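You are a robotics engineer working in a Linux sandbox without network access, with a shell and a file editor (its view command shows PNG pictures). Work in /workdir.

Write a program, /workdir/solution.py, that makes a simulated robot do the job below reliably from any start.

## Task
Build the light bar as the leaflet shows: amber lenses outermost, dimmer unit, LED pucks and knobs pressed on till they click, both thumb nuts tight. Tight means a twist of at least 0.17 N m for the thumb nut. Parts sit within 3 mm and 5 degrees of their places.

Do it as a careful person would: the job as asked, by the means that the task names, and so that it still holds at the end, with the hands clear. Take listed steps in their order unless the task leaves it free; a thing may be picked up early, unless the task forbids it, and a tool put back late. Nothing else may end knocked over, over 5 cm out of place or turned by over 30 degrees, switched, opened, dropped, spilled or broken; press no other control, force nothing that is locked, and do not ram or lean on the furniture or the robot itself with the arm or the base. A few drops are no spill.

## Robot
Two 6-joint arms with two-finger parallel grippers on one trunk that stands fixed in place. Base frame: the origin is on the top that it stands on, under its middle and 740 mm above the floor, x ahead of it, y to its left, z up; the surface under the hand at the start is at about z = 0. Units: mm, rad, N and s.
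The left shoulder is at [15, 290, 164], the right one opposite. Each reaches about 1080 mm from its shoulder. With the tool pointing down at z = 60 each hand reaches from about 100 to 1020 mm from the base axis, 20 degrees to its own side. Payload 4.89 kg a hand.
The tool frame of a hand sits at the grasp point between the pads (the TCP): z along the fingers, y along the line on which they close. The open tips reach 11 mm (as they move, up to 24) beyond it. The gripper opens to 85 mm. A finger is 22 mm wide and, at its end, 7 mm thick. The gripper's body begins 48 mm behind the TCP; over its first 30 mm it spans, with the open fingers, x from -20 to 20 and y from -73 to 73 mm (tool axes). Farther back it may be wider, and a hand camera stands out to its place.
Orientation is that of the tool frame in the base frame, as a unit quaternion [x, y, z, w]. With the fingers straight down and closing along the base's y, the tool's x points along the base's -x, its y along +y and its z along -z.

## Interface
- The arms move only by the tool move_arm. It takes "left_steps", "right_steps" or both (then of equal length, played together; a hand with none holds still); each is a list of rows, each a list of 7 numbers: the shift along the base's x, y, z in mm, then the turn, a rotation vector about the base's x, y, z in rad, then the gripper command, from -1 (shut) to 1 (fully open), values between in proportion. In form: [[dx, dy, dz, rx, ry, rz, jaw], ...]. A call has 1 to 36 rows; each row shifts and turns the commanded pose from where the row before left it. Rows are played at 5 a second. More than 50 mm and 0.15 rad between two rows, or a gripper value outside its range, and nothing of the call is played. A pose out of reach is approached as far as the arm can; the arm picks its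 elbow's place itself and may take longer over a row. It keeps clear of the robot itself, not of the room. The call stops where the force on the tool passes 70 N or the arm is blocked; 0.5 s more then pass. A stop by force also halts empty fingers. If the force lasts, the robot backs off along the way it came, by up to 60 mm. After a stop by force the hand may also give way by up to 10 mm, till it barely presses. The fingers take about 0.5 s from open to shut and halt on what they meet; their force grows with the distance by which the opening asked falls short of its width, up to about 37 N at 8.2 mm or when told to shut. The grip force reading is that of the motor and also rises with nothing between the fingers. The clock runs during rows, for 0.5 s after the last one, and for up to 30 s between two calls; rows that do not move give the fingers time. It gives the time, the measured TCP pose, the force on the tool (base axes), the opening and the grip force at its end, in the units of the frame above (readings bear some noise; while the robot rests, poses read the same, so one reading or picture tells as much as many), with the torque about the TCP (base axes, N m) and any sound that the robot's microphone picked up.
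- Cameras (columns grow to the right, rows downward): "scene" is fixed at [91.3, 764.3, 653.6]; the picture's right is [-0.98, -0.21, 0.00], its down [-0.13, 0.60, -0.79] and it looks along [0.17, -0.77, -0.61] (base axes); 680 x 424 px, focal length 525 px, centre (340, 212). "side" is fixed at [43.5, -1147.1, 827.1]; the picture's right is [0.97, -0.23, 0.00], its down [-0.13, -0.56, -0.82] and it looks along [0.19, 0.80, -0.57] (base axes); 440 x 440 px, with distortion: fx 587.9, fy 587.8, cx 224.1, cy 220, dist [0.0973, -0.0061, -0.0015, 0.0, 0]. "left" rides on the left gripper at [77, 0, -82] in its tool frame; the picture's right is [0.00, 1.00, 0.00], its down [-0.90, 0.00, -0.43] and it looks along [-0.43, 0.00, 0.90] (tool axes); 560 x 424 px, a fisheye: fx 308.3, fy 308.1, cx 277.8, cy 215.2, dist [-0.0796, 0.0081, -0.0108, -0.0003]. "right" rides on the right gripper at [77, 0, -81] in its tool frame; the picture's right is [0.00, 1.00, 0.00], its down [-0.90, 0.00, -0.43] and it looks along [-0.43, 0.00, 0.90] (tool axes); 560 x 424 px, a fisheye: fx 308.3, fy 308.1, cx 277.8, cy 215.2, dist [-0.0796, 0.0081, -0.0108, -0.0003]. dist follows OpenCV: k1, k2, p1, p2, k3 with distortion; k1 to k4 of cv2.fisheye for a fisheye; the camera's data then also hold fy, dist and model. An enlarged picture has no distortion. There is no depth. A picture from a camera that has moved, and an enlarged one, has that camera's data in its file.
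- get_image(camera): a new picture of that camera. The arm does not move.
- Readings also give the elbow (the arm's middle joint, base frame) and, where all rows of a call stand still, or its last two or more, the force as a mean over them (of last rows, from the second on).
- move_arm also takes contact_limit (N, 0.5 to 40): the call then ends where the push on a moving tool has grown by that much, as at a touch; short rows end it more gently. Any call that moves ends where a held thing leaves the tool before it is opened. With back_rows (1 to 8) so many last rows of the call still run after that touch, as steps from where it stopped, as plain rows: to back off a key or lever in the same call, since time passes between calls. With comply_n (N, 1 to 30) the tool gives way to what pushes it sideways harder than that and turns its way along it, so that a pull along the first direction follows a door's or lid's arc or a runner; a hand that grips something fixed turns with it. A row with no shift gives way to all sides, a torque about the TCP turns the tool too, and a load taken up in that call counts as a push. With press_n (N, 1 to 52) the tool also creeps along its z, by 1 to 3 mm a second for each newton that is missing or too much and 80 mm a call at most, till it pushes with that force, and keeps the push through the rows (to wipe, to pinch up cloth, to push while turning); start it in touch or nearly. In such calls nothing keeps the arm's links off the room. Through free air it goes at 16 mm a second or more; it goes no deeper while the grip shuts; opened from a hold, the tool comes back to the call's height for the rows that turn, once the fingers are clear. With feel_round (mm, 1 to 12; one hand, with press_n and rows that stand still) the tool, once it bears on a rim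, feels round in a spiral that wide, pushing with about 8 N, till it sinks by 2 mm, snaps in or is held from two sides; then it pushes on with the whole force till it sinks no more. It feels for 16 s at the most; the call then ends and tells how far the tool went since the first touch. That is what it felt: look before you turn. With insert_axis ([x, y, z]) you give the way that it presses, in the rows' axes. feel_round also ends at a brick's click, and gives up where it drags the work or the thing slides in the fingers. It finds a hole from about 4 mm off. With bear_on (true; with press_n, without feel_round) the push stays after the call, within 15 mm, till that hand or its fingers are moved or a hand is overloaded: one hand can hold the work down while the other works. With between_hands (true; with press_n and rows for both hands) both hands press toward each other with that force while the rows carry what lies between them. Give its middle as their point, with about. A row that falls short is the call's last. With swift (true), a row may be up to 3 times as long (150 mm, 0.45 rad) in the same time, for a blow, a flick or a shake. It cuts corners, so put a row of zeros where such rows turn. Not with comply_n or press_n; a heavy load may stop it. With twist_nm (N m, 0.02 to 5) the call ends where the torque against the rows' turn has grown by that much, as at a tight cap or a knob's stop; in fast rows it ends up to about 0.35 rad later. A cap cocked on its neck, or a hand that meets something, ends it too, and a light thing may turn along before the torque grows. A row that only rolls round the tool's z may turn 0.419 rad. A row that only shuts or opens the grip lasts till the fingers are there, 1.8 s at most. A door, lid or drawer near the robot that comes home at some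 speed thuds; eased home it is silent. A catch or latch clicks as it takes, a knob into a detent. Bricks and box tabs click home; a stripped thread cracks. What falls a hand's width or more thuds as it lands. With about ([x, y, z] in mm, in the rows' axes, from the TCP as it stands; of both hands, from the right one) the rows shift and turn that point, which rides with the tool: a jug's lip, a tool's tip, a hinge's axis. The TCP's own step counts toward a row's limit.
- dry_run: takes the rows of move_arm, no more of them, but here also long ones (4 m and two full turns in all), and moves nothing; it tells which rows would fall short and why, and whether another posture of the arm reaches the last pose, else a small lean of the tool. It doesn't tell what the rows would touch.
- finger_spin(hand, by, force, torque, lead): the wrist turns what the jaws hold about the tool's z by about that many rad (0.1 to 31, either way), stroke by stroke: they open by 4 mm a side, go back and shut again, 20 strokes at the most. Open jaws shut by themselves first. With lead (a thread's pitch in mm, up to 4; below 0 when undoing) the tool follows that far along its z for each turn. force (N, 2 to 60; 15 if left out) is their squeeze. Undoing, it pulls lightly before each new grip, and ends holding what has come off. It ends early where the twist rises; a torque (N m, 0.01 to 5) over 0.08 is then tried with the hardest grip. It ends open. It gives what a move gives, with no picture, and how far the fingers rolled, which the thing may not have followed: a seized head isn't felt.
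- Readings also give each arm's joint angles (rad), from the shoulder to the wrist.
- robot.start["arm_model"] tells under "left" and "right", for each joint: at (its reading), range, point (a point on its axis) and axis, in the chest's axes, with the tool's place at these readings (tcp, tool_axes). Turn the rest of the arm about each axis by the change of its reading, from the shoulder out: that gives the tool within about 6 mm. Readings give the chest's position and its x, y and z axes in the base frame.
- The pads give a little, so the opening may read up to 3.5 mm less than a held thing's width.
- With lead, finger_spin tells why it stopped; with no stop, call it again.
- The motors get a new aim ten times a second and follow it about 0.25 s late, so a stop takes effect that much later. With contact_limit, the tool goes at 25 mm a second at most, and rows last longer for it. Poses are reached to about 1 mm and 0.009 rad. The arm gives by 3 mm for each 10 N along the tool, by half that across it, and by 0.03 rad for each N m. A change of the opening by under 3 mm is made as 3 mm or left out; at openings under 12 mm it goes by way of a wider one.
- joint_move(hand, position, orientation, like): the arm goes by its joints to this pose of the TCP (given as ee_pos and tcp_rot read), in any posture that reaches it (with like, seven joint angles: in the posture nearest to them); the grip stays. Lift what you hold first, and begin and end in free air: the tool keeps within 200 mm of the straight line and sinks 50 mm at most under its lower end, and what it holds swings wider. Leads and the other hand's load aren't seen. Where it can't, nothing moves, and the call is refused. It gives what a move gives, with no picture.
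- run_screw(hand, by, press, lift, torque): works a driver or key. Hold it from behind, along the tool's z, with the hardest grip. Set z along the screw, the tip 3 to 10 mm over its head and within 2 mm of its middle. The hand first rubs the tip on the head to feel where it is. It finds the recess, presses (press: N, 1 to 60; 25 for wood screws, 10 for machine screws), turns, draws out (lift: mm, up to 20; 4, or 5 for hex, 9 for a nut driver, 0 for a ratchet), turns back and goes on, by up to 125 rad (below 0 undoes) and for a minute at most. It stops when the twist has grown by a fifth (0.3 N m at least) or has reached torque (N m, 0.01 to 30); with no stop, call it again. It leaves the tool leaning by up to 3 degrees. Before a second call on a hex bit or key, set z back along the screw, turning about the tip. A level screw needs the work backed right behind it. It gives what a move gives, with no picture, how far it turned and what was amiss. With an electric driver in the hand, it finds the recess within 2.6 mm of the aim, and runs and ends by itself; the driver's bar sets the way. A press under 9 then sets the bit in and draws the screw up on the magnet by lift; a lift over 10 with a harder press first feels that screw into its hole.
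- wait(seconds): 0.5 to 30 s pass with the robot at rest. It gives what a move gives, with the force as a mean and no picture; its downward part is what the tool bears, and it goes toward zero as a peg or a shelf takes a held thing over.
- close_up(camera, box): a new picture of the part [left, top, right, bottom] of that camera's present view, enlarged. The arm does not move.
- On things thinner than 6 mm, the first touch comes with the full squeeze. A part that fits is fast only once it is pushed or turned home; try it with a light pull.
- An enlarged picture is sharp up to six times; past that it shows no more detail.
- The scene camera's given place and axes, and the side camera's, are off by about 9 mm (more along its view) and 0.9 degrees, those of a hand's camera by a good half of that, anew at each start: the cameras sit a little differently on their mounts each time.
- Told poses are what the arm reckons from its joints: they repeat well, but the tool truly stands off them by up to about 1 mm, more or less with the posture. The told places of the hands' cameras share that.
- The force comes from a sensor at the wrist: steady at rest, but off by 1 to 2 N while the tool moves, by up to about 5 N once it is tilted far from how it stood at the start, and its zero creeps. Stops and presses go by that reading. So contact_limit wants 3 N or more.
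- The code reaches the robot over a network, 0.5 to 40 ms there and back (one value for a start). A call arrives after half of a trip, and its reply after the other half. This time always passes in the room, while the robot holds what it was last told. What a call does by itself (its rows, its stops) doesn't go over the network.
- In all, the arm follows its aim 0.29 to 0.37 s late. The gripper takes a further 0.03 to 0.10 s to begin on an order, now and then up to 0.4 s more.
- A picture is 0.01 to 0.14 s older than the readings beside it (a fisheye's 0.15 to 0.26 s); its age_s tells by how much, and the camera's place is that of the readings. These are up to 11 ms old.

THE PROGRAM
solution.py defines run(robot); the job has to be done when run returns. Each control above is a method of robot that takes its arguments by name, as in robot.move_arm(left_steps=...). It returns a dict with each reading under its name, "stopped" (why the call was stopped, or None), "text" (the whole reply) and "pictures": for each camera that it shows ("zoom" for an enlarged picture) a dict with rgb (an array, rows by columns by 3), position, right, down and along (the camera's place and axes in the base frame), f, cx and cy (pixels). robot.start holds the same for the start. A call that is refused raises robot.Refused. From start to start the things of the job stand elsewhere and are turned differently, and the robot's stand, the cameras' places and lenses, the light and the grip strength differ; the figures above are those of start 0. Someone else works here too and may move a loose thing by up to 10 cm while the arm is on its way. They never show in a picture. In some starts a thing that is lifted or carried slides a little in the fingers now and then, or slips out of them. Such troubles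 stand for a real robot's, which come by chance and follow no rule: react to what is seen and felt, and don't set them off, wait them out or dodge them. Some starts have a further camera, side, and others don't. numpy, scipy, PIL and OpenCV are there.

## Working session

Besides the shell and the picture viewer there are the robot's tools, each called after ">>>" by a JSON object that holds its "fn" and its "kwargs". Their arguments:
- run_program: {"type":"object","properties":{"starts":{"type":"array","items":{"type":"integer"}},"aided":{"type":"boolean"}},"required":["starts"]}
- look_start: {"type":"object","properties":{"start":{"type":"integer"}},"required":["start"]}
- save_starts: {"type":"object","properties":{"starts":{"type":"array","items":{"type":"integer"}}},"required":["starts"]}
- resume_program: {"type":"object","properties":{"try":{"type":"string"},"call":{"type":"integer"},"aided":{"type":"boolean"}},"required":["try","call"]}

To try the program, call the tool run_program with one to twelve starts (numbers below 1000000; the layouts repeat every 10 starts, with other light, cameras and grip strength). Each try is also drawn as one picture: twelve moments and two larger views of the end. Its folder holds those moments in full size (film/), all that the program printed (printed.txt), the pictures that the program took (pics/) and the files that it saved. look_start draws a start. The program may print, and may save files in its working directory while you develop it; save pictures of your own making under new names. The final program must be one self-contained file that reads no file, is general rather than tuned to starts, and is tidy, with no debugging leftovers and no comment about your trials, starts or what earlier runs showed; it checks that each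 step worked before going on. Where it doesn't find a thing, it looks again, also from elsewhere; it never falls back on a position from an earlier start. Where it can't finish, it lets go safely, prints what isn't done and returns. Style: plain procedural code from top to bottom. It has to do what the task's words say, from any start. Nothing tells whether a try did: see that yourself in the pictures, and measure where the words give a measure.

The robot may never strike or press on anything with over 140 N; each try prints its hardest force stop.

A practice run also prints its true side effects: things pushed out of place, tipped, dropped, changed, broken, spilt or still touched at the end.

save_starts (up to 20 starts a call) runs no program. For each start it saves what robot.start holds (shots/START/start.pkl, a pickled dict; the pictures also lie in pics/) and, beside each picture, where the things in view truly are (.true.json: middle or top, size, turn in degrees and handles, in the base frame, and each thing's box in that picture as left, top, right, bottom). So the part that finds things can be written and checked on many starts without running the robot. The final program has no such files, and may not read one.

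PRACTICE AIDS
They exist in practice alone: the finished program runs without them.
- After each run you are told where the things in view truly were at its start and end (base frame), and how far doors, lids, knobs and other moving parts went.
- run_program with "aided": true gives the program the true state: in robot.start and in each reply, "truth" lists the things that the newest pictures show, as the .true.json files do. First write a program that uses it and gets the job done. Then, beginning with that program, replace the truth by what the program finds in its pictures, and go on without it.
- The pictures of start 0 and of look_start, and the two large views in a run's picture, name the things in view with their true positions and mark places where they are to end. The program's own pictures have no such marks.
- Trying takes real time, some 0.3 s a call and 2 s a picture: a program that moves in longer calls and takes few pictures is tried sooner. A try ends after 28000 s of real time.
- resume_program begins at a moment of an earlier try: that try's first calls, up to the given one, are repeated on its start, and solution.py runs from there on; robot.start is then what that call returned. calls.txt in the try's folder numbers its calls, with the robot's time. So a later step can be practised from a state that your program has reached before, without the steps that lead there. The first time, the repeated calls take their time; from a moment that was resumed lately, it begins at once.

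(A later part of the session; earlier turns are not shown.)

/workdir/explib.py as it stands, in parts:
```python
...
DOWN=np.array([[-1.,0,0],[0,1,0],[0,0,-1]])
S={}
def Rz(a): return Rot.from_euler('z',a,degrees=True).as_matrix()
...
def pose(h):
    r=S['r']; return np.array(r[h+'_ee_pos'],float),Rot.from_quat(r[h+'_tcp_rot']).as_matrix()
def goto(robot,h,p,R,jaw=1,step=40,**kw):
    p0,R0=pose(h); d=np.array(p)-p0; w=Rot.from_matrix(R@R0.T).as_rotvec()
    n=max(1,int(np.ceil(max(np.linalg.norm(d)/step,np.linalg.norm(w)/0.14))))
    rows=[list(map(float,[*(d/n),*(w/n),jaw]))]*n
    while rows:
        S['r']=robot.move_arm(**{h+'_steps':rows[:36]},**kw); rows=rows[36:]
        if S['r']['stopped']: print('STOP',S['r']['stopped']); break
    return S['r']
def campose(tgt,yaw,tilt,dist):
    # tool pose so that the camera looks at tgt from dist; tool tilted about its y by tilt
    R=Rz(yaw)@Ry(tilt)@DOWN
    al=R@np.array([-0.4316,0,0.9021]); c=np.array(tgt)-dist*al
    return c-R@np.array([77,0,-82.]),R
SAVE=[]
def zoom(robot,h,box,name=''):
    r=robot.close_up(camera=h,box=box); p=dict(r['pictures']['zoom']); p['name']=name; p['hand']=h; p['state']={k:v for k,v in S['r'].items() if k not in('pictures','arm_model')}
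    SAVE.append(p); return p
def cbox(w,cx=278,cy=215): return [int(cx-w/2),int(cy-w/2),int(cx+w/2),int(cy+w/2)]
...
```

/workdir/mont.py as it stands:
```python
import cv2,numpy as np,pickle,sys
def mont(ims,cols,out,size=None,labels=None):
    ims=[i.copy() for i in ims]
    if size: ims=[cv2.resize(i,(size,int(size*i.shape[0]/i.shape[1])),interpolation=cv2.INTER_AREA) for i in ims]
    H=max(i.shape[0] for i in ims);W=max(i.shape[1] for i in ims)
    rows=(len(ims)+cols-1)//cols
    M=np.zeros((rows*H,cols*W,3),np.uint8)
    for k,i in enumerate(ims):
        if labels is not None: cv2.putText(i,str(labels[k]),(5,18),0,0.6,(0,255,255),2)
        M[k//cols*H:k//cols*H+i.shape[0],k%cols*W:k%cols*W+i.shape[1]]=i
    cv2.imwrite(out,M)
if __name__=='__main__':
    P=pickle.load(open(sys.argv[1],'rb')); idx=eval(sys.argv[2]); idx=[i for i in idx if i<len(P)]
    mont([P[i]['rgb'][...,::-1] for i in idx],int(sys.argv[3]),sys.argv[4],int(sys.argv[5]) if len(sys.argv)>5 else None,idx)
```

```bash
cd /workdir; cat runs/005_start0/printed.txt | cut -c1-200
```

```text
left -15 0 -120 [250, 226, 194, 162, 154] {' shoulder)', "bot's body"}
left -15 0 -90 [250, 226, 186, 178, 162] {"bot's body"}
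left -15 0 -60 [250, 226, 202, 202, 178] {"bot's body"}
left -15 0 -30 [250, 226, 202, 202, 178] {"bot's body"}
left -15 0 0 [250, 226, 186, 186, 170] {"bot's body"}
left -15 0 30 [250, 226, 218, 178, 154] {"bot's body"}
left -15 0 60 [250, 226, 210, 186, 146] {"bot's body"}
left -15 0 90 [250, 226, 186, 178, 162] {"bot's body"}
left -15 0 120 [250, 226, 202, 202, 178] {"bot's body"}
left -15 10 -120 [274, 258, 210, 170, 146] {' shoulder)', "bot's body"}
left -15 10 -90 [250, 234, 170, 162, 138] {"bot's body"}
left -15 10 -60 [226, 202, 178, 170, 138] {"bot's body"}
left -15 10 -30 [210, 186, 178, 170, 146] {"bot's body"}
left -15 10 0 [194, 170, 162, 162, 146] {"bot's body"}
left -15 10 30 [202, 202, 194, 154, 146] {"bot's body"}
left -15 10 60 [210, 210, 202, 162, 146] {"bot's body"}
left -15 10 90 [234, 210, 202, 202, 186] {"bot's body"}
left -15 10 120 [266, 242, 226, 226, 202] {"bot's body"}
left -15 20 -120 [290, 282, 250, 170, 146] {' shoulder)', "bot's body"}
left -15 20 -90 [242, 234, 186, 154, 130] {"bot's body"}
left -15 20 -60 [202, 178, 146, 146, 122] {"bot's body"}
left -15 20 -30 [162, 146, 146, 146, 114] {"bot's body"}
left -15 20 0 [146, 138, 146, 146, 130] {"bot's body"}
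left -15 20 30 [178, 178, 170, 154, 138] {"bot's body"}
left -15 20 60 [202, 202, 194, 162, 146] {"bot's body"}
left -15 20 90 [218, 202, 210, 218, 202] {"bot's body"}
left -15 20 120 [282, 258, 250, 242, 218] {"bot's body"}
left -15 30 -120 [306, 298, 274, 178, 138] {'is posture', "bot's body"}
left -15 30 -90 [234, 226, 186, 154, 122] {"bot's body"}
left -15 30 -60 [170, 154, 122, 130, 122] {"bot's body"}
left -15 30 -30 [122, 122, 122, 122, 106] {"bot's body"}
left -15 30 0 [114, 114, 130, 130, 106] {"bot's body"}
left -15 30 30 [154, 154, 138, 146, 130] {"bot's body"}
left -15 30 60 [186, 186, 178, 170, 138] {"bot's body"}
left -15 30 90 [210, 210, 218, 226, 210] {"bot's body"}
left -15 30 120 [290, 258, 258, 258, 234] {"bot's body"}
right 15 0 -120 [250, 226, 202, 202, 178] {"bot's body"}
right 15 0 -90 [250, 226, 186, 186, 162] {"bot's body"}
right 15 0 -60 [250, 226, 210, 186, 146] {"bot's body"}
right 15 0 -30 [250, 226, 218, 186, 162] {"bot's body"}
right 15 0 0 [250, 226, 186, 186, 170] {"bot's body"}
right 15 0 30 [250, 226, 202, 202, 178] {"bot's body"}
right 15 0 60 [250, 226, 202, 202, 178] {"bot's body"}
right 15 0 90 [250, 226, 186, 178, 162] {"bot's body"}
right 15 0 120 [250, 226, 186, 162, 154] {' shoulder)', "bot's body"}
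right 15 10 -120 [266, 250, 226, 226, 202] {"bot's body"}
right 15 10 -90 [242, 218, 202, 202, 186] {"bot's body"}
right 15 10 -60 [218, 210, 202, 162, 146] {"bot's body"}
right 15 10 -30 [202, 202, 194, 154, 146] {"bot's body"}
right 15 10 0 [194, 170, 162, 162, 146] {"bot's body"}
right 15 10 30 [210, 186, 178, 170, 146] {"bot's body"}
right 15 10 60 [226, 202, 178, 170, 138] {"bot's body"}
right 15 10 90 [250, 234, 170, 162, 138] {"bot's body"}
right 15 10 120 [274, 258, 210, 170, 146] {' shoulder)', "bot's body"}
right 15 20 -120 [282, 258, 250, 242, 226] {"bot's body"}
right 15 20 -90 [218, 202, 210, 218, 202] {"bot's body"}
right 15 20 -60 [202, 202, 194, 162, 146] {"bot's body"}
right 15 20 -30 [178, 178, 170, 154, 138] {"bot's body"}
right 15 20 0 [154, 138, 146, 146, 130] {"bot's body"}
right 15 20 30 [162, 146, 146, 146, 114] {"bot's body"}
right 15 20 60 [202, 178, 146, 146, 122] {"bot's body"}
right 15 20 90 [242, 234, 186, 154, 130] {"bot's body"}
right 15 20 120 [290, 282, 250, 170, 146] {' shoulder)', "bot's body"}
right 15 30 -120 [290, 266, 258, 258, 234] {"bot's body"}
right 15 30 -90 [210, 210, 218, 226, 210] {"bot's body"}
right 15 30 -60 [186, 186, 178, 170, 138] {"bot's body"}
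right 15 30 -30 [154, 154, 138, 146, 130] {"bot's body"}
right 15 30 0 [114, 114, 130, 130, 106] {"bot's body"}
right 15 30 30 [130, 122, 122, 122, 106] {"bot's body"}
right 15 30 60 [170, 154, 122, 130, 122] {"bot's body"}
right 15 30 90 [234, 226, 178, 154, 122] {"bot's body"}
right 15 30 120 [306, 298, 274, 178, 138] {'is posture', "bot's body"}
44.63518953323364
```

```bash
cd /workdir; cat > e4.py <<'EOF'
def run(robot):
    S['r']=robot.start
    goto(robot,'left',[420,107,330],DOWN)
    tgt=np.array([240,20,150.]); R=Rz(-90)@DOWN
    def show(tag):
        p,Rr=pose('left'); print(tag,(p-tgt).round(1),(Rot.from_matrix(Rr@R.T).as_rotvec()*1000).round(1),S['r']['left_contact_force'],S['r']['time'])
    goto(robot,'left',tgt,R); show('go')
    for i in range(3):
        S['r']=robot.move_arm(left_steps=[[0,0,0,0,0,0,1]]); show('zero')
    S['r']=robot.wait(seconds=1); show('wait')
    for i in range(4):
        goto(robot,'left',tgt,R); show('corr')
    for d in (0.2,0.2,0.2,0.2,0.2,-0.5,-0.5,1,1,-2):
        S['r']=robot.move_arm(left_steps=[[d,0,0,0,0,0,1]]); show('dx %.1f'%d)
    for d in (-10,-10,-10,10,10,10):
        S['r']=robot.move_arm(left_steps=[[0,0,d,0,0,0,1]]); show('dz %.1f'%d)
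    for d in (-30,30):
        S['r']=robot.move_arm(left_steps=[[0,0,d/10,0,0,0,1]]*10); show('slow dz %.1f'%d)
    for d in (-30,30):
        S['r']=robot.move_arm(left_steps=[[0,0,d/10,0,0,0,1]]*10,contact_limit=5); show('slow cl dz %.1f'%d)
    for j in (0.5,0,-0.3,-0.5,-0.7,-0.8,-1,1):
        S['r']=robot.move_arm(left_steps=[[0,0,0,0,0,0,j]]); show('jaw %.1f %.1f'%(j,S['r']['left_gripper_width']))
        zoom(robot,'left',cbox(250,278,290),'finger')
EOF
cat >> e4.py <<'EOF'
    pickle.dump(SAVE,open('save.pkl','wb'))
EOF
cat explib.py e4.py > solution.py
```

```text
(no output)
```

>>> {"fn": "run_program", "kwargs": {"starts": [0]}}

```text
start 0: the program ran to its end; ended at 46 s after 46 calls; force stops 0; side effects: none; picture: runs/006_start0/film.png
truly, at the start (base frame, mm): heat sink middle [225.0, -32.0, 40.0], turned -97.0 degrees; reflector cup middle [286.0, 355.0, 21.0], turned -85.0 degrees; amber lens middle [225.0, -285.0, 13.0], turned -97.0 degrees; reflector cup middle [358.0, 363.0, 21.0], turned -85.0 degrees; opal lens middle [287.0, -368.0, 13.0], turned -97.0 degrees; reflector cup middle [362.0, 291.0, 21.0], turned -85.0 degrees; opal lens middle [214.0, -357.0, 13.0], turned -97.0 degrees; reflector cup middle [371.0, 218.0, 21.0], turned -85.0 degrees; amber lens middle [298.0, -293.0, 13.0], turned -97.0 degrees; light bar cover middle [354.0, -39.0, 23.0], turned -77.0 degrees; spacer sleeve middle [205.0, -432.0, 25.0], turned -97.0 degrees; spacer sleeve middle [264.0, -440.0, 25.0], turned -97.0 degrees; dimmer unit middle [211.0, 345.0, 32.0], turned -82.0 degrees; led puck middle [215.0, 267.0, 10.0], turned -85.0 degrees; led puck middle [224.0, 204.0, 10.0], turned -85.0 degrees; led puck middle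 [292.0, 207.0, 10.0], turned -85.0 degrees
truly, at the end (base frame, mm): heat sink middle [225.0, -32.0, 40.0], turned -97.0 degrees; reflector cup middle [286.0, 355.0, 21.0], turned -85.0 degrees; amber lens middle [225.0, -285.0, 13.0], turned -97.0 degrees; reflector cup middle [358.0, 363.0, 21.0], turned -85.0 degrees; opal lens middle [287.0, -368.0, 13.0], turned -97.0 degrees; reflector cup middle [362.0, 291.0, 21.0], turned -85.0 degrees; opal lens middle [214.0, -357.0, 13.0], turned -97.0 degrees; reflector cup middle [371.0, 218.0, 21.0], turned -85.0 degrees; amber lens middle [298.0, -293.0, 13.0], turned -97.0 degrees; light bar cover middle [354.0, -39.0, 23.0], turned -77.0 degrees; spacer sleeve middle [205.0, -432.0, 25.0], turned -97.0 degrees; spacer sleeve middle [264.0, -440.0, 25.0], turned -97.0 degrees; dimmer unit middle [211.0, 345.0, 32.0], turned -82.0 degrees; led puck middle [215.0, 267.0, 10.0], turned -85.0 degrees; led puck middle [224.0, 204.0, 10.0], turned -85.0 degrees; led puck middle [292.0, 207.0, 10.0], turned -85.0 degrees
go [-0.7 -0.7  0. ] [ 1.4 -4.2  2.8] [0.5, 0.0, -0.3] 4.6
zero [-0.6 -0.6  0. ] [ 0.  -2.8  2.8] [0.2, 0.0, -0.3] 5.5
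zero [-0.6 -0.6  0. ] [ 0.  -2.8  2.8] [0.4, 0.2, -0.2] 6.3
zero [-0.6 -0.6  0. ] [ 0.  -2.8  2.8] [0.2, 0.0, -0.1] 7.2
wait [-0.6 -0.6  0. ] [ 0.  -2.8  2.8] [0.5, 0.2, -0.4] 8.7
corr [ 0.6 -0.3 -0.1] [-1.4  4.2 -5.7] [0.1, 0.0, -0.2] 9.6
corr [0.2 0.7 0. ] [ 9.9 -1.4  2.8] [0.1, -0.4, -0.1] 10.4
corr [-0.8 -0.7 -0.2] [ 0.  -2.8  2.8] [0.2, 0.1, -0.1] 11.3
corr [ 0.5 -0.3  0. ] [-1.4  4.2 -5.7] [-0.2, 0.2, -0.2] 12.2
dx 0.2 [ 0.5 -0.2 -0.1] [-1.4  4.2 -5.7] [-0.1, 0.3, -0.3] 13.0
dx 0.2 [ 0.5 -0.2 -0.1] [-1.4  4.2 -5.7] [0.1, 0.3, -0.1] 13.9
dx 0.2 [ 0.5 -0.2  0. ] [-1.4  4.2 -5.7] [0.1, 0.0, -0.7] 14.8
dx 0.2 [ 1.4  0.  -0.1] [-1.4  4.2 -5.7] [0.1, 0.2, -0.4] 15.6
dx 0.2 [ 1.4  0.  -0.1] [-1.4  4.2 -5.7] [0.1, -0.4, -0.2] 16.5
dx -0.5 [ 1.4  0.  -0.1] [-1.4  4.2 -5.7] [0.3, 0.2, -0.2] 17.4
dx -0.5 [ 0.6 -0.3  0.1] [-1.4  4.2 -5.7] [0.0, 0.1, -0.4] 18.2
dx 1.0 [1.6 0.  0.1] [-1.4  4.2 -5.7] [-0.1, 0.2, -0.5] 19.1
dx 1.0 [ 2.6  0.1 -0.2] [-1.4  4.2 -5.7] [-0.1, 0.0, -0.6] 20.0
dx -2.0 [ 0.7 -0.3 -0.1] [-1.4  4.2 -5.7] [-0.2, -0.2, -0.3] 20.8
dz -10.0 [ 0.3  0.6 -9.9] [-1.4  4.2 -5.7] [0.3, 0.1, 0.2] 21.7
dz -10.0 [  0.2   0.4 -19.2] [-1.4  4.2 -5.7] [0.2, 0.0, 0.0] 22.6
dz -10.0 [  0.4   0.3 -30.5] [-1.4  4.2 -5.7] [0.3, -0.2, -0.2] 23.4
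dz 10.0 [  0.4   0.3 -19.9] [-2.8  5.7 -5.7] [-0.2, 0.0, -0.3] 24.3
dz 10.0 [ 0.2  0.4 -9.9] [-1.4  4.2 -5.7] [0.2, 0.2, -0.4] 25.2
dz 10.0 [0.2 0.4 0.3] [-2.8  5.7 -5.7] [-0.1, -0.1, -0.2] 26.1
slow dz -30.0 [  0.4   0.3 -29.7] [-1.4  4.2 -5.7] [-0.5, 0.0, -0.2] 28.7
slow dz 30.0 [0.3 0.5 0.1] [-1.4  4.2 -5.7] [0.0, -0.2, -0.9] 31.4
slow cl dz -30.0 [  0.2   0.4 -30.1] [-1.4  4.2 -5.7] [0.6, -0.3, 0.2] 34.1
slow cl dz 30.0 [0.1 0.4 0.3] [-1.4  4.2 -5.7] [0.4, 0.4, -0.8] 36.7
jaw 0.5 64.2 [0.1 0.4 0.3] [-1.4  4.2 -5.7] [0.3, 0.0, -0.8] 37.8
jaw 0.0 42.6 [0.1 0.4 0.3] [-1.4  4.2 -5.7] [0.6, 0.3, -0.6] 38.9
jaw -0.3 30.4 [0.1 0.4 0.3] [-1.4  4.2 -5.7] [0.4, -0.1, -0.4] 40.0
jaw -0.5 21.3 [0.1 0.4 0.3] [-1.4  4.2 -5.7] [0.6, 0.0, -0.5] 41.1
jaw -0.7 12.5 [0.1 0.4 0.3] [-1.4  4.2 -5.7] [0.6, 0.0, -0.5] 42.1
jaw -0.8 8.7 [0.1 0.4 0.3] [-1.4  4.2 -5.7] [0.7, -0.3, -0.4] 43.0
jaw -1.0 0.0 [0.1 0.4 0.3] [-1.4  4.2 -5.7] [0.6, -0.3, -0.3] 44.1
jaw 1.0 85.1 [0.1 0.4 0.2] [-1.4  4.2 -5.7] [0.7, -0.5, -0.2] 45.6
```

```bash
cd /workdir; cat > e5.py <<'EOF'
def run(robot):
    S['r']=robot.start
    goto(robot,'left',[420,107,330],DOWN)
    tgt=np.array([240,20,150.]); R=Rz(-90)@DOWN
    goto(robot,'left',tgt,R)
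    j0=np.array(S['r']['left_joint angles']); LOG=[]
    def show(tag):
        p,Rr=pose('left'); LOG.append((tag,S['r'])); print(tag,(p-tgt).round(1),(Rot.from_matrix(Rr@R.T).as_rotvec()*1000).round(1),((np.array(S['r']['left_joint angles'])-j0)*1000).round()[[0,1,3,4,5,6]])
    print(j0)
    for ax,st,n in ((0,0.3,8),(1,0.3,8),(3,0.002,8),(5,0.003,6)):
        c=0
        for d in [st]*n+[-st]*n:
            row=[0,0,0,0,0,0,1]; row[ax]=d; c+=d
            S['r']=robot.move_arm(left_steps=[row]); show('ax%d %.3f'%(ax,c))
    pickle.dump(LOG,open('save.pkl','wb'))
EOF
cat explib.py e5.py > solution.py; python3 mont.py runs/006_start0/save.pkl "[7,0,2,4,5,6]" 3 v/a.png 420
```

```text
(no output)
```

>>> {"fn": "run_program", "kwargs": {"starts": [0]}}

```text
start 0: the program ran to its end; ended at 57 s after 62 calls; force stops 0; side effects: none; picture: runs/007_start0/film.png
truly, at the start (base frame, mm): heat sink middle [225.0, -32.0, 40.0], turned -97.0 degrees; reflector cup middle [286.0, 355.0, 21.0], turned -85.0 degrees; amber lens middle [225.0, -285.0, 13.0], turned -97.0 degrees; reflector cup middle [358.0, 363.0, 21.0], turned -85.0 degrees; opal lens middle [287.0, -368.0, 13.0], turned -97.0 degrees; reflector cup middle [362.0, 291.0, 21.0], turned -85.0 degrees; opal lens middle [214.0, -357.0, 13.0], turned -97.0 degrees; reflector cup middle [371.0, 218.0, 21.0], turned -85.0 degrees; amber lens middle [298.0, -293.0, 13.0], turned -97.0 degrees; light bar cover middle [354.0, -39.0, 23.0], turned -77.0 degrees; spacer sleeve middle [205.0, -432.0, 25.0], turned -97.0 degrees; spacer sleeve middle [264.0, -440.0, 25.0], turned -97.0 degrees; dimmer unit middle [211.0, 345.0, 32.0], turned -82.0 degrees; led puck middle [215.0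, 267.0, 10.0], turned -85.0 degrees; led puck middle [224.0, 204.0, 10.0], turned -85.0 degrees; led puck middle [292.0, 207.0, 10.0], turned -85.0 degrees
truly, at the end (base frame, mm): heat sink middle [225.0, -32.0, 40.0], turned -97.0 degrees; reflector cup middle [286.0, 355.0, 21.0], turned -85.0 degrees; amber lens middle [225.0, -285.0, 13.0], turned -97.0 degrees; reflector cup middle [358.0, 363.0, 21.0], turned -85.0 degrees; opal lens middle [287.0, -368.0, 13.0], turned -97.0 degrees; reflector cup middle [362.0, 291.0, 21.0], turned -85.0 degrees; opal lens middle [214.0, -357.0, 13.0], turned -97.0 degrees; reflector cup middle [371.0, 218.0, 21.0], turned -85.0 degrees; amber lens middle [298.0, -293.0, 13.0], turned -97.0 degrees; light bar cover middle [354.0, -39.0, 23.0], turned -77.0 degrees; spacer sleeve middle [205.0, -432.0, 25.0], turned -97.0 degrees; spacer sleeve middle [264.0, -440.0, 25.0], turned -97.0 degrees; dimmer unit middle [211.0, 345.0, 32.0], turned -82.0 degrees; led puck middle [215.0, 267.0, 10.0], turned -85.0 degrees; led puck middle [224.0, 204.0, 10.0], turned -85.0 degrees; led puck middle [292.0, 207.0, 10.0], turned -85.0 degrees
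 0. -1. -2.]
ax1 1.800 [-0.3  1.8 -0.1] [ 0.  -2.8  2.8] [-5. -5.  5.  0. -1. -2.]
ax1 1.500 [-0.3  0.7 -0.1] [ 0.  -2.8  2.8] [-3. -1.  2.  0. -1. -2.]
ax1 1.200 [-0.3  0.7 -0.2] [ 0.  -2.8  2.8] [-3. -1.  3.  0. -1. -2.]
ax1 0.900 [-0.3  0.7 -0.2] [ 0.  -2.8  2.8] [-3. -1.  3.  0. -1. -2.]
ax1 0.600 [ 0.1 -0.2  0. ] [ 0.  -2.8  2.8] [-1.  0.  0.  0. -1.  0.]
ax1 0.300 [ 0.1 -0.1 -0.1] [ 0.  -2.8  2.8] [-1.  0.  0.  0. -1.  0.]
ax1 -0.000 [ 0.1 -0.2 -0.1] [ 0.  -2.8  2.8] [-1.  0.  0.  0. -1.  0.]
ax3 0.002 [ 0.1 -0.1 -0.1] [ 0.  -2.8  2.8] [-1.  0.  0.  0. -1.  0.]
ax3 0.004 [ 0.2 -0.2 -0.1] [ 8.5 -2.8  2.8] [ 0.  6. -5. -9.  4.  2.]
ax3 0.006 [ 0.2 -0.2 -0.1] [ 8.5 -2.8  2.8] [ 0.  6. -5. -9.  4.  2.]
ax3 0.008 [ 0.2 -0.2 -0.1] [ 8.5 -2.8  2.8] [ 0.  6. -5. -9.  4.  2.]
ax3 0.010 [ 0.2 -0.2 -0.1] [ 8.5 -2.8  2.8] [ 0.  6. -5. -9.  4.  2.]
ax3 0.012 [ 0.1 -0.2 -0.2] [18.4  1.4  2.8] [  4.   9. -12. -19.   7.   5.]
ax3 0.014 [ 0.2 -0.3 -0.2] [18.4  1.4  2.8] [  4.   9. -12. -18.   7.   5.]
ax3 0.016 [ 0.2 -0.3 -0.1] [17.   0.   2.8] [  4.   9. -12. -18.   7.   5.]
ax3 0.014 [ 0.2 -0.3 -0.1] [17.   0.   2.8] [  4.   9. -12. -18.   7.   5.]
ax3 0.012 [ 0.2 -0.3 -0.2] [17.   0.   2.8] [  4.   9. -12. -18.   7.   5.]
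ax3 0.010 [ 0.2 -0.3 -0.2] [18.4  1.4  2.8] [  4.   9. -12. -18.   7.   5.]
ax3 0.008 [ 0.2 -0.4 -0.1] [ 9.9 -1.4  2.8] [ 0.  6. -7. -9.  4.  2.]
ax3 0.006 [ 0.2 -0.2 -0.1] [ 9.9 -1.4  2.8] [ 0.  6. -5. -9.  4.  2.]
ax3 0.004 [ 0.2 -0.2 -0.1] [ 9.9 -1.4  2.8] [ 0.  6. -5. -9.  4.  2.]
ax3 0.002 [ 0.2 -0.2 -0.2] [ 9.9 -1.4  2.8] [ 0.  6. -5. -9.  4.  2.]
ax3 0.000 [ 0.2 -0.2 -0.2] [ 9.9 -1.4  2.8] [ 0.  6. -5. -9.  4.  2.]
ax5 0.003 [ 0.2 -0.2 -0.1] [ 9.9 -1.4  2.8] [ 0.  6. -5. -9.  4.  2.]
ax5 0.006 [ 0.2 -0.2 -0.2] [ 9.9 -1.4  2.8] [ 0.  6. -5. -9.  4.  2.]
ax5 0.009 [ 0.2 -0.2 -0.2] [ 9.9 -1.4  2.8] [ 0.  6. -5. -9.  4.  2.]
ax5 0.012 [ 0.1 -0.1 -0.2] [ 1.4 -1.4 11.3] [-1.  0.  0.  2. -1.  9.]
ax5 0.015 [ 0.1 -0.1 -0.2] [ 0.  -2.8 11.3] [-1.  0.  0.  2. -1.  9.]
ax5 0.018 [ 0.1 -0.1 -0.2] [ 0.  -2.8 11.3] [-1.  0.  0.  2. -1.  9.]
ax5 0.015 [ 0.1 -0.1 -0.2] [ 0.  -2.8 11.3] [-1.  0.  0.  2. -1.  9.]
ax5 0.012 [ 0.1 -0.1 -0.2] [ 0.  -2.8 11.3] [-1.  0.  0.  2. -1.  9.]
ax5 0.009 [ 0.2 -0.1 -0.2] [ 0.  -2.8 11.3] [-1.  0.  0.  2. -1.  9.]
ax5 0.006 [ 0.1 -0.1 -0.2] [ 0.  -2.8  2.8] [-1.  0.  0.  2. -1.  0.]
ax5 0.003 [ 0.2 -0.2 -0.2] [ 0.  -2.8  2.8] [-1.  0.  0.  2. -1.  0.]
ax5 0.000 [ 0.2 -0.1 -0.2] [ 0.  -2.8  2.8] [-1.  0.  0.  2. -1.  0.]
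```

View /workdir/v/a.png

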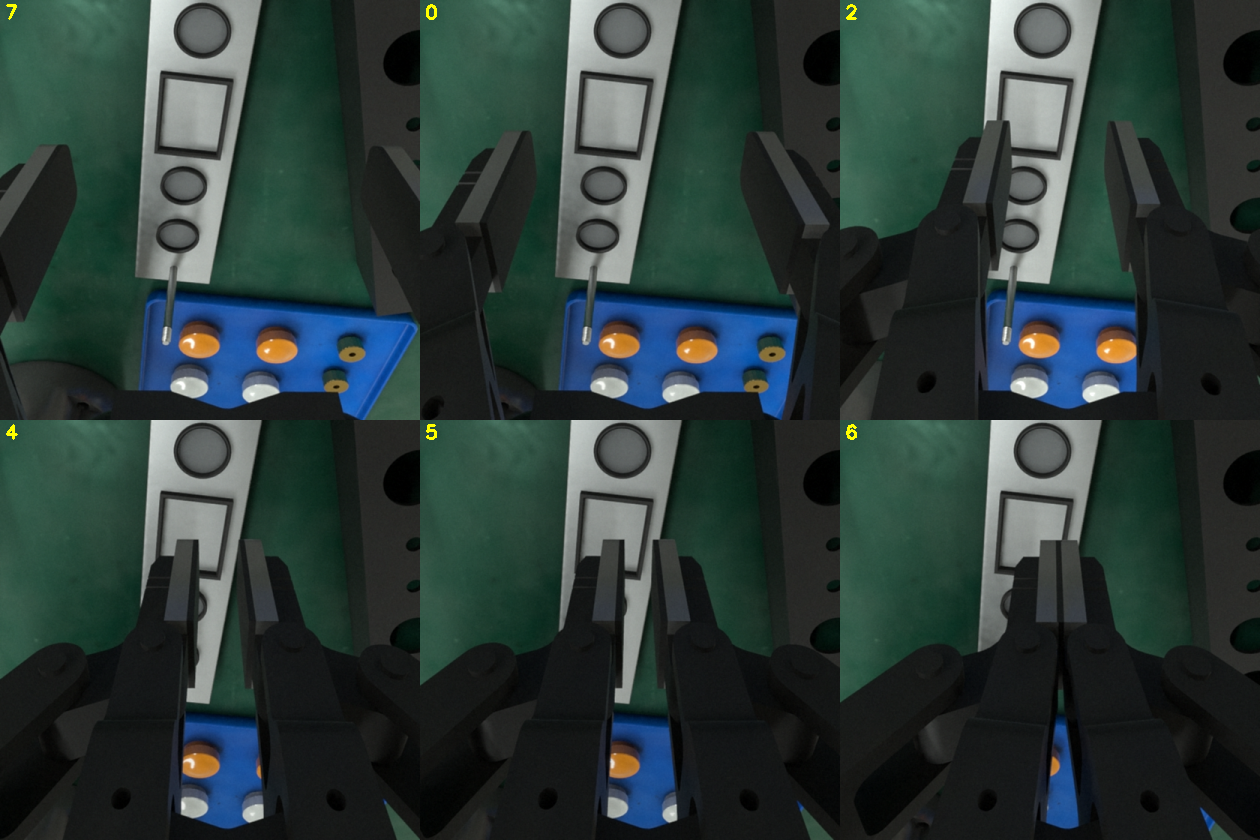

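```bash
cd /workdir; head -20 runs/007_start0/printed.txt | cut -c1-200
```

```text
[ 0.841 -0.051  0.     2.147  2.098  1.574 -0.728]
ax0 0.300 [ 0.3 -0.5 -0.1] [ 0.  -2.8  2.8] [-3.  0.  0.  0. -1.  0.]
ax0 0.600 [ 0.2 -0.4 -0.2] [ 0.  -2.8  2.8] [-3.  0.  0.  0. -1.  0.]
ax0 0.900 [ 0.2 -0.5 -0.1] [ 0.  -2.8  2.8] [-3.  0.  0.  0. -1.  0.]
ax0 1.200 [ 0.2 -0.4 -0.2] [ 0.  -2.8  2.8] [-3.  0.  0.  0. -1.  0.]
ax0 1.500 [1.4 0.  0. ] [ 0.  -2.8  2.8] [-5.  2. -2.  0. -1. -2.]
ax0 1.800 [1.3 0.  0. ] [ 0.  -2.8  2.8] [-5.  2.  0.  0. -1. -2.]
ax0 2.100 [1.3 0.  0. ] [ 0.  -2.8  2.8] [-5.  2.  0.  0. -1. -2.]
ax0 2.400 [ 2.3 -0.8 -0.2] [ 0.  -2.8  2.8] [-5.  4. -4.  0. -1. -3.]
ax0 2.100 [ 2.2 -0.8 -0.2] [ 0.  -2.8  2.8] [-5.  4. -4.  0. -1. -3.]
ax0 1.800 [ 2.2 -0.8 -0.2] [ 0.  -2.8  2.8] [-5.  4. -4.  0. -1. -3.]
ax0 1.500 [ 1.2 -0.8 -0.1] [ 0.  -2.8  2.8] [-3.  4. -2.  0. -1. -2.]
ax0 1.200 [ 1.2 -0.8 -0.1] [ 0.  -2.8  2.8] [-3.  4. -2.  0. -1. -2.]
ax0 0.900 [ 1.2 -0.8 -0.1] [ 0.  -2.8  2.8] [-3.  4. -2.  0. -1. -2.]
ax0 0.600 [ 0.4 -1.1 -0.1] [ 0.  -2.8  2.8] [-1.  2. -2.  0. -1.  2.]
ax0 0.300 [ 0.4 -1.1 -0.1] [ 0.  -2.8  2.8] [-1.  2. -2.  0. -1.  2.]
ax0 -0.000 [ 0.4 -0.2 -0.1] [ 0.  -2.8  2.8] [-1.  0.  0.  0. -1.  0.]
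ax1 0.300 [ 0.4 -0.2 -0.1] [ 0.  -2.8  2.8] [-1.  0.  0.  0. -1.  0.]
ax1 0.600 [ 0.4 -0.2 -0.1] [ 0.  -2.8  2.8] [-1.  0.  0.  0. -1.  0.]
ax1 0.900 [ 0.4 -0.2 -0.1] [ 0.  -2.8  2.8] [-1.  0.  0.  0. -1.  0.]
```

```bash
cd /workdir; cat > e5.py <<'EOF'
def run(robot):
    S['r']=robot.start
    goto(robot,'left',[420,107,330],DOWN)
    tgt=np.array([240,20,150.]); R=Rz(-90)@DOWN
    goto(robot,'left',tgt,R)
    LOG=[]; c=np.zeros(6)
    def step(d):
        nonlocal c
        c=c+d
        S['r']=robot.move_arm(left_steps=[[*map(float,d),1]]); LOG.append((c.copy(),S['r']))
    for ax in range(3):
        for d in [0.2]*25+[-0.2]*25:
            v=np.zeros(6); v[ax]=d; step(v)
    rng=np.random.default_rng(0)
    for k in range(60):
        v=np.zeros(6); v[:3]=rng.uniform(-4,4,3); step(v-c)
    for k in range(60):
        v=np.zeros(6); v[3:]=rng.uniform(-0.03,0.03,3); step(v-c)
    pickle.dump(LOG,open('save.pkl','wb'))
EOF
cat explib.py e5.py > solution.py
```

```text
(no output)
```

>>> {"fn": "run_program", "kwargs": {"starts": [0]}}

```text
start 0: the program ran to its end; ended at 239 s after 272 calls; force stops 0; side effects: none; picture: runs/008_start0/film.png
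truly, at the start (base frame, mm): heat sink middle [225.0, -32.0, 40.0], turned -97.0 degrees; reflector cup middle [286.0, 355.0, 21.0], turned -85.0 degrees; amber lens middle [225.0, -285.0, 13.0], turned -97.0 degrees; reflector cup middle [358.0, 363.0, 21.0], turned -85.0 degrees; opal lens middle [287.0, -368.0, 13.0], turned -97.0 degrees; reflector cup middle [362.0, 291.0, 21.0], turned -85.0 degrees; opal lens middle [214.0, -357.0, 13.0], turned -97.0 degrees; reflector cup middle [371.0, 218.0, 21.0], turned -85.0 degrees; amber lens middle [298.0, -293.0, 13.0], turned -97.0 degrees; light bar cover middle [354.0, -39.0, 23.0], turned -77.0 degrees; spacer sleeve middle [205.0, -432.0, 25.0], turned -97.0 degrees; spacer sleeve middle [264.0, -440.0, 25.0], turned -97.0 degrees; dimmer unit middle [211.0, 345.0, 32.0], turned -82.0 degrees; led puck middle [215.0, 267.0, 10.0], turned -85.0 degrees; led puck middle [224.0, 204.0, 10.0], turned -85.0 degrees; led puck middle [292.0, 207.0, 10.0], turned -85.0 degrees
truly, at the end (base frame, mm): heat sink middle [225.0, -32.0, 40.0], turned -97.0 degrees; reflector cup middle [286.0, 355.0, 21.0], turned -85.0 degrees; amber lens middle [225.0, -285.0, 13.0], turned -97.0 degrees; reflector cup middle [358.0, 363.0, 21.0], turned -85.0 degrees; opal lens middle [287.0, -368.0, 13.0], turned -97.0 degrees; reflector cup middle [362.0, 291.0, 21.0], turned -85.0 degrees; opal lens middle [214.0, -357.0, 13.0], turned -97.0 degrees; reflector cup middle [371.0, 218.0, 21.0], turned -85.0 degrees; amber lens middle [298.0, -293.0, 13.0], turned -97.0 degrees; light bar cover middle [354.0, -39.0, 23.0], turned -77.0 degrees; spacer sleeve middle [205.0, -432.0, 25.0], turned -97.0 degrees; spacer sleeve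 middle [264.0, -440.0, 25.0], turned -97.0 degrees; dimmer unit middle [211.0, 345.0, 32.0], turned -82.0 degrees; led puck middle [215.0, 267.0, 10.0], turned -85.0 degrees; led puck middle [224.0, 204.0, 10.0], turned -85.0 degrees; led puck middle [292.0, 207.0, 10.0], turned -85.0 degrees
```

```bash
cd /workdir; python3 -c "import matplotlib" ; cat > plot.py <<'EOF'
import cv2,numpy as np
def panel(series,w=520,h=260,title='',dots=False):
    im=np.full((h,w,3),255,np.uint8)
    X=np.concatenate([s[0] for s in series]);Y=np.concatenate([s[1] for s in series])
    x0,x1,y0,y1=X.min(),X.max(),Y.min(),Y.max(); x1+=1e-9;y1+=1e-9
    cols=[(0,0,220),(0,150,0),(220,0,0),(0,160,200),(200,0,200),(200,160,0)]
    for k,(x,y) in enumerate(series):
        P=np.c_[40+(np.asarray(x)-x0)/(x1-x0)*(w-50),h-20-(np.asarray(y)-y0)/(y1-y0)*(h-40)].astype(np.int32)
        if dots:
            for p in P: cv2.circle(im,tuple(map(int,p)),2,cols[k%6],-1)
        else: cv2.polylines(im,[P],False,cols[k%6],1,cv2.LINE_AA)
    cv2.putText(im,'%s x %.2f..%.2f y %.2f..%.2f'%(title,x0,x1,y0,y1),(5,13),0,0.45,(0,0,0),1)
    return im
EOF
python3 -c "
import pickle,numpy as np,cv2
from plot import panel
from scipy.spatial.transform import Rotation as Rot
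L=pickle.load(open('runs/008_start0/save.pkl','rb'))
C=np.array([l[0] for l in L]);P=np.array([l[1]['left_ee_pos'] for l in L])-[240,20,150]
J=np.array([l[1]['left_joint angles'] for l in L])[:,[0,1,3,4,5,6]];J=(J-J[0])*1000
R=Rot.from_quat([l[1]['left_tcp_rot'] for l in L]);W=(R*R[0].inv()).as_rotvec()*1000
ps=[]
for a in range(3):
    s=slice(50*a,50*a+50); n=np.arange(50)
    ps.append(panel([(n,P[s,k]) for k in range(3)]+[(n,C[s,a])],title='pos'))
for a in range(3):
    s=slice(50*a,50*a+50); n=np.arange(50)
    ps.append(panel([(n,J[s,k]) for k in range(6)],title='joints'))
s=slice(150,210)
for k in range(3): ps.append(panel([(C[s,k],P[s,k]-C[s,k])],dots=True,title='rand err'))
s=slice(210,270)
for k in range(3): ps.append(panel([(C[s,3+k]*1000,W[s,k])],dots=True,title='rand rot'))
cv2.imwrite('v/a.png',np.vstack([np.hstack(ps[i:i+3]) for i in range(0,12,3)]))
print((P-C[:,:3])[150:210].std(0),(P-C[:,:3])[150:210].mean(0),P[210:].std(0),(W-C[:,3:]*1000)[210:].std(0))
"
```

```text
[0.26721691 0.28737568 0.29324679] [-0.24540568  0.28117077 -0.14196531] [0.24830537 0.28872805 0.23472797] [2.35240119 3.0332046  2.64198974]Traceback (most recent call last):
  File "<string>", line 1, in <module>
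    import matplotlib
ModuleNotFoundError: No module named 'matplotlib'
```

View /workdir/v/a.png

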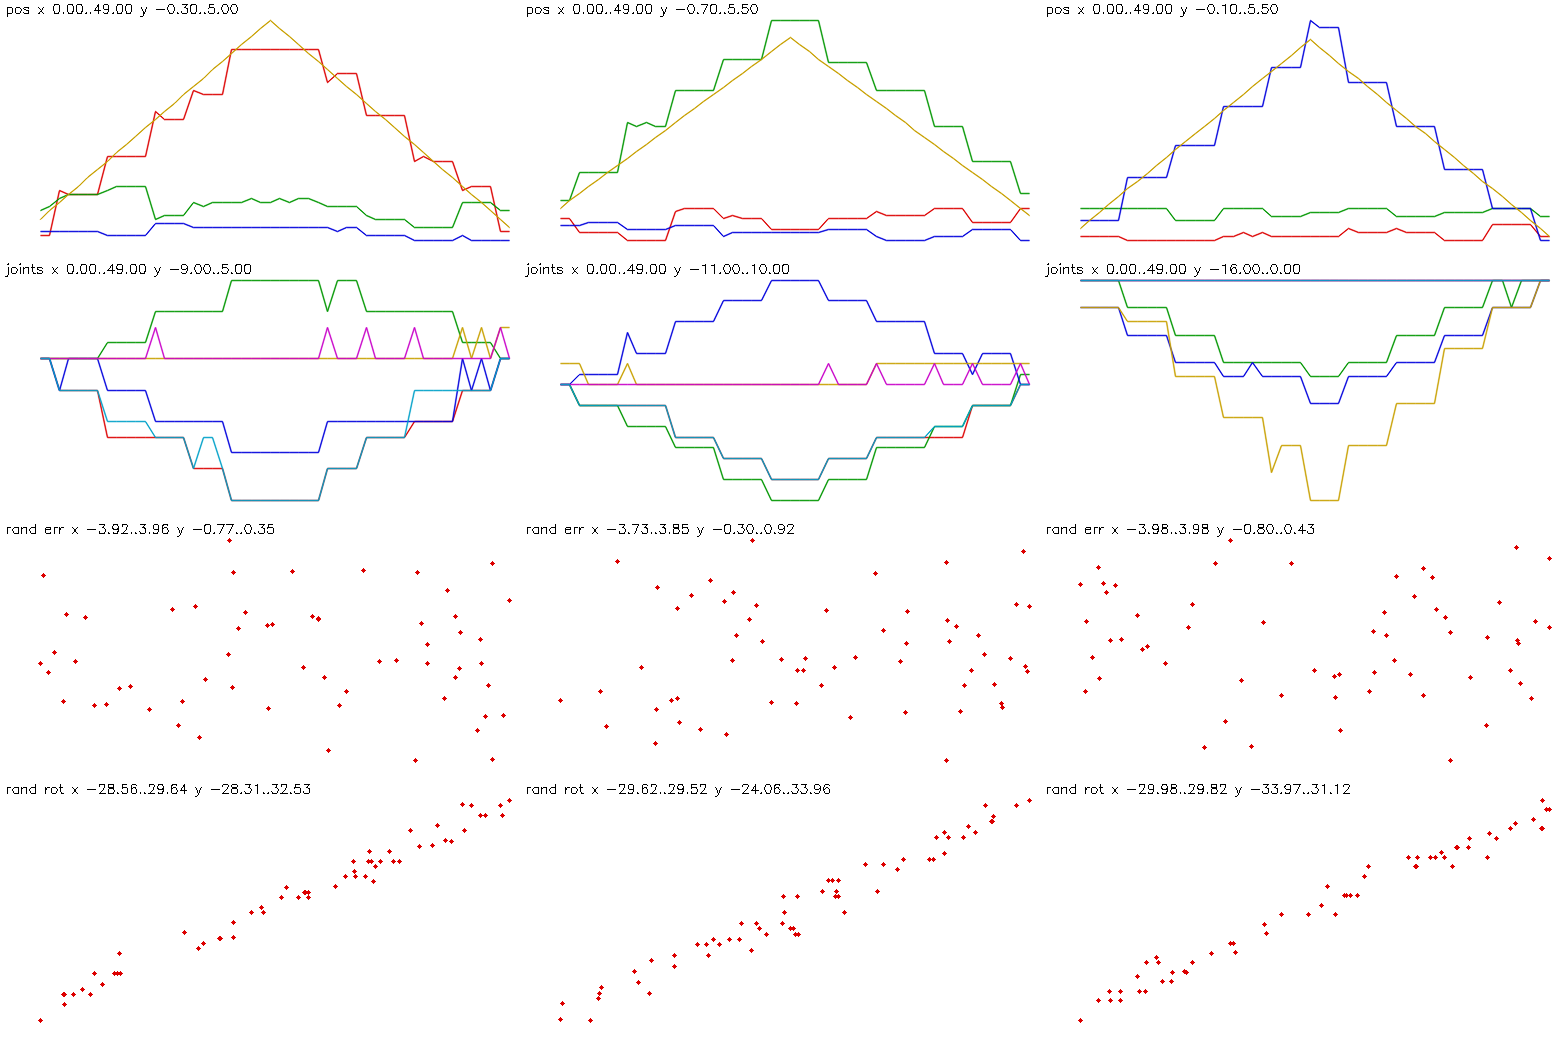

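```bash
cd /workdir; python3 -c "
import pickle,numpy as np
L=pickle.load(open('runs/008_start0/save.pkl','rb'))
C=np.array([l[0] for l in L]);P=np.array([l[1]['left_ee_pos'] for l in L])-[240,20,150]
Q=P[150:210]
g=np.arange(-1.6,1.61,0.025)
K=np.stack(np.meshgrid(g,g,g[g>=-0.01],indexing='ij'),-1).reshape(-1,3)
K=K[np.linalg.norm(K,axis=1)>0.4]
A=np.concatenate([np.abs(np.exp(2j*np.pi*k@Q.T).mean(1)) for k in np.array_split(K,20)])
o=np.argsort(-A); got=[]
for i in o[:3000]:
    if all(np.linalg.norm(K[i]-k)>0.2 for k in got): got.append(K[i]); print(K[i].round(3),A[i].round(2))
    if len(got)>7: break
print(np.c_[C[150:180,:3].round(2),P[150:180].round(2)])
"
```

```text
[ 0.15  -0.325  1.275] 0.45
[ 0.15 -0.5   1.45] 0.44
[ 0.85 -1.35  1.1 ] 0.44
[-0.975  1.275  1.25 ] 0.42
[-0.375  1.1    0.05 ] 0.42
[ 0.95  -1.225  0.85 ] 0.42
[-1.05 -0.7   0.7 ] 0.41
[0.125 0.85  0.15 ] 0.41
[[ 1.1  -1.84 -3.67  0.6  -1.3  -3.4 ]
 [-3.87  2.51  3.3  -3.7   3.3   3.  ]
 [ 0.85  1.84  0.35  0.5   1.8  -0.1 ]
 [ 3.48  2.53 -3.98  3.2   3.   -3.8 ]
 [ 2.86 -3.73  1.84  2.4  -3.7   1.4 ]
 [-2.59  2.91  0.33 -3.    3.1   0.  ]
 [-1.6  -0.62 -3.77 -2.2   0.3  -4.  ]
 [-3.01  1.36  1.18 -3.5   2.1   1.2 ]
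 [ 0.92 -0.93  3.98  0.2  -0.3   4.3 ]
 [ 3.85  1.48  1.2   3.3   1.9   1.1 ]
 [ 1.51 -0.89 -2.92  1.7  -0.5  -3.1 ]
 [ 1.77  0.2  -1.52  1.5   0.4  -2.1 ]
 [-0.11  3.12  3.47 -0.2   3.4   3.1 ]
 [-1.14  0.57 -1.43 -1.5   1.1  -1.  ]
 [ 0.75 -1.3  -0.87  0.7  -0.6  -0.9 ]
 [ 3.12 -2.18  0.99  3.   -2.2   0.9 ]
 [-3.33  2.66  2.3  -3.6   3.1   1.5 ]
 [-2.09  3.01 -3.53 -2.6   3.4  -3.4 ]
 [-1.31 -2.8  -0.4  -1.3  -2.   -0.1 ]
 [ 2.37 -2.15 -3.58  1.6  -1.5  -3.4 ]
 [-0.76 -2.41 -3.27 -1.   -2.2  -3.4 ]
 [ 0.64 -1.61  1.38  0.6  -1.    1.6 ]
 [-2.4   3.54 -1.08 -2.8   3.8  -1.8 ]
 [-3.16  1.03  3.42 -3.2   1.3   3.8 ]
 [-0.48  3.64 -0.   -0.5   4.2  -0.3 ]
 [-0.6   0.96  3.96 -0.7   0.9   3.9 ]
 [ 3.59 -0.32  2.06  3.2  -0.3   2.1 ]
 [-0.02  0.23  2.29 -0.1   0.5   2.2 ]
 [-0.68  1.88  1.69 -0.5   2.4   1.8 ]
 [ 3.46 -3.08  1.83  3.3  -3.    2.1 ]]
```

```bash
cd /workdir; cat > e6.py <<'EOF'
def run(robot):
    S['r']=robot.start
    goto(robot,'left',[420,107,330],DOWN)
    c=np.array([225,-32,20.]); ax=Rz(-97)@[1,0,0]
    for h,sg in (('left',1),('right',-1)):
        if h=='right':
            goto(robot,'left',[350,300,300],DOWN); goto(robot,'right',[350,-250,300],DOWN)
        for s,yaw,tilt,d,w in [(0,0,20,260,250),(0,-45,0,230,230),(0,-90,0,230,230),(0,-135,0,230,230),(0,-90,25,230,230),(0,-90,0,170,230),(80,-90,10,190,200),(-80,-90,10,190,200),(0,0,0,200,260),(0,45,0,200,260),(0,0,25,170,300),(80,0,25,170,250),(-80,0,25,170,250)]:
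            p,R=campose(c+ax*s,yaw*sg,tilt,d); p[2]=max(p[2],112)
            r=goto(robot,h,p,R); robot.wait(seconds=0.5)
            zoom(robot,h,cbox(w),'sink')
            if s==0 and yaw==-90 and tilt==25: zoom(robot,h,cbox(100,260,200),'sink')
        for s,yaw,tilt,d,w in [(142,0,-25,190,130),(142,0,25,230,90),(-142,0,-25,190,130),(-142,0,25,230,90)]:
            p,R=campose(c+ax*s+[0,0,30],yaw*sg,tilt,d); p[2]=max(p[2],115)
            r=goto(robot,h,p,R); zoom(robot,h,cbox(w),'stud')
        cc=np.array([354,-39,46.]); axc=Rz(-77)@[1,0,0]
        for s,yaw,tilt,d,w in [(0,0,25,200,250),(90,0,25,190,230),(-90,0,25,190,230),(0,0,-15,200,260)]:
            p,R=campose(cc+axc*s,yaw*sg,tilt,d); p[2]=max(p[2],115)
            r=goto(robot,h,p,R); zoom(robot,h,cbox(w),'cover')
    # dimmer and lens from low angles
    for tg,yaw,tilt,d,w in [([211,345,32],-20,25,190,150),([211,345,32],-50,25,190,150),([211,345,32],20,30,190,150)]:
        p,R=campose(tg,yaw,tilt,d); r=goto(robot,'left',p,R); zoom(robot,'left',cbox(w),'dimmer')
    goto(robot,'left',[350,300,300],DOWN)
    goto(robot,'right',[330,-200,200],DOWN)
    for tg,yaw,tilt,d,w in [([298,-293,13],-90,-35,170,100),([298,-293,13],-90,-45,190,100),([264,-440,25],-90,-25,230,90)]:
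        p,R=campose(tg,yaw,tilt,d); print(p); r=goto(robot,'right',p,R); zoom(robot,'right',cbox(w),'lens')
    pickle.dump(SAVE,open('save.pkl','wb'))
EOF
cat explib.py e6.py > solution.py
```

```text
(no output)
```

>>> {"fn": "run_program", "kwargs": {"starts": [0]}}

```text
start 0: the program ran to its end; ended at 125 s after 129 calls; force stops 0; side effects: none; picture: runs/009_start0/film.png
truly, at the start (base frame, mm): heat sink middle [225.0, -32.0, 40.0], turned -97.0 degrees; reflector cup middle [286.0, 355.0, 21.0], turned -85.0 degrees; amber lens middle [225.0, -285.0, 13.0], turned -97.0 degrees; reflector cup middle [358.0, 363.0, 21.0], turned -85.0 degrees; opal lens middle [287.0, -368.0, 13.0], turned -97.0 degrees; reflector cup middle [362.0, 291.0, 21.0], turned -85.0 degrees; opal lens middle [214.0, -357.0, 13.0], turned -97.0 degrees; reflector cup middle [371.0, 218.0, 21.0], turned -85.0 degrees; amber lens middle [298.0, -293.0, 13.0], turned -97.0 degrees; light bar cover middle [354.0, -39.0, 23.0], turned -77.0 degrees; spacer sleeve middle [205.0, -432.0, 25.0], turned -97.0 degrees; spacer sleeve middle [264.0, -440.0, 25.0], turned -97.0 degrees; dimmer unit middle [211.0, 345.0, 32.0], turned -82.0 degrees; led puck middle [215.0, 267.0, 10.0], turned -85.0 degrees; led puck middle [224.0, 204.0, 10.0], turned -85.0 degrees; led puck middle [292.0, 207.0, 10.0], turned -85.0 degrees
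truly, at the end (base frame, mm): heat sink middle [225.0, -32.0, 40.0], turned -97.0 degrees; reflector cup middle [286.0, 355.0, 21.0], turned -85.0 degrees; amber lens middle [225.0, -285.0, 13.0], turned -97.0 degrees; reflector cup middle [358.0, 363.0, 21.0], turned -85.0 degrees; opal lens middle [287.0, -368.0, 13.0], turned -97.0 degrees; reflector cup middle [362.0, 291.0, 21.0], turned -85.0 degrees; opal lens middle [214.0, -357.0, 13.0], turned -97.0 degrees; reflector cup middle [371.0, 218.0, 21.0], turned -85.0 degrees; amber lens middle [298.0, -293.0, 13.0], turned -97.0 degrees; light bar cover middle [354.0, -39.0, 23.0], turned -77.0 degrees; spacer sleeve middle [205.0, -432.0, 25.0], turned -97.0 degrees; spacer sleeve middle [264.0, -440.0, 25.0], turned -97.0 degrees; dimmer unit middle [211.0, 345.0, 32.0], turned -82.0 degrees; led puck middle [215.0, 267.0, 10.0], turned -85.0 degrees; led puck middle [224.0, 204.0, 10.0], turned -85.0 degrees; led puck middle [292.0, 207.0, 10.0], turned -85.0 degrees
[ 298.         -255.04318985   73.53316774]
[ 298.         -226.24699854   72.6762768 ]
[ 264.         -366.78693086  129.31535659]
```

```bash
cd /workdir; python3 mont.py runs/009_start0/save.pkl "list(range(0,22))+list(range(44,50))" 7 v/a.png 240
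```

```text
(no output)
```

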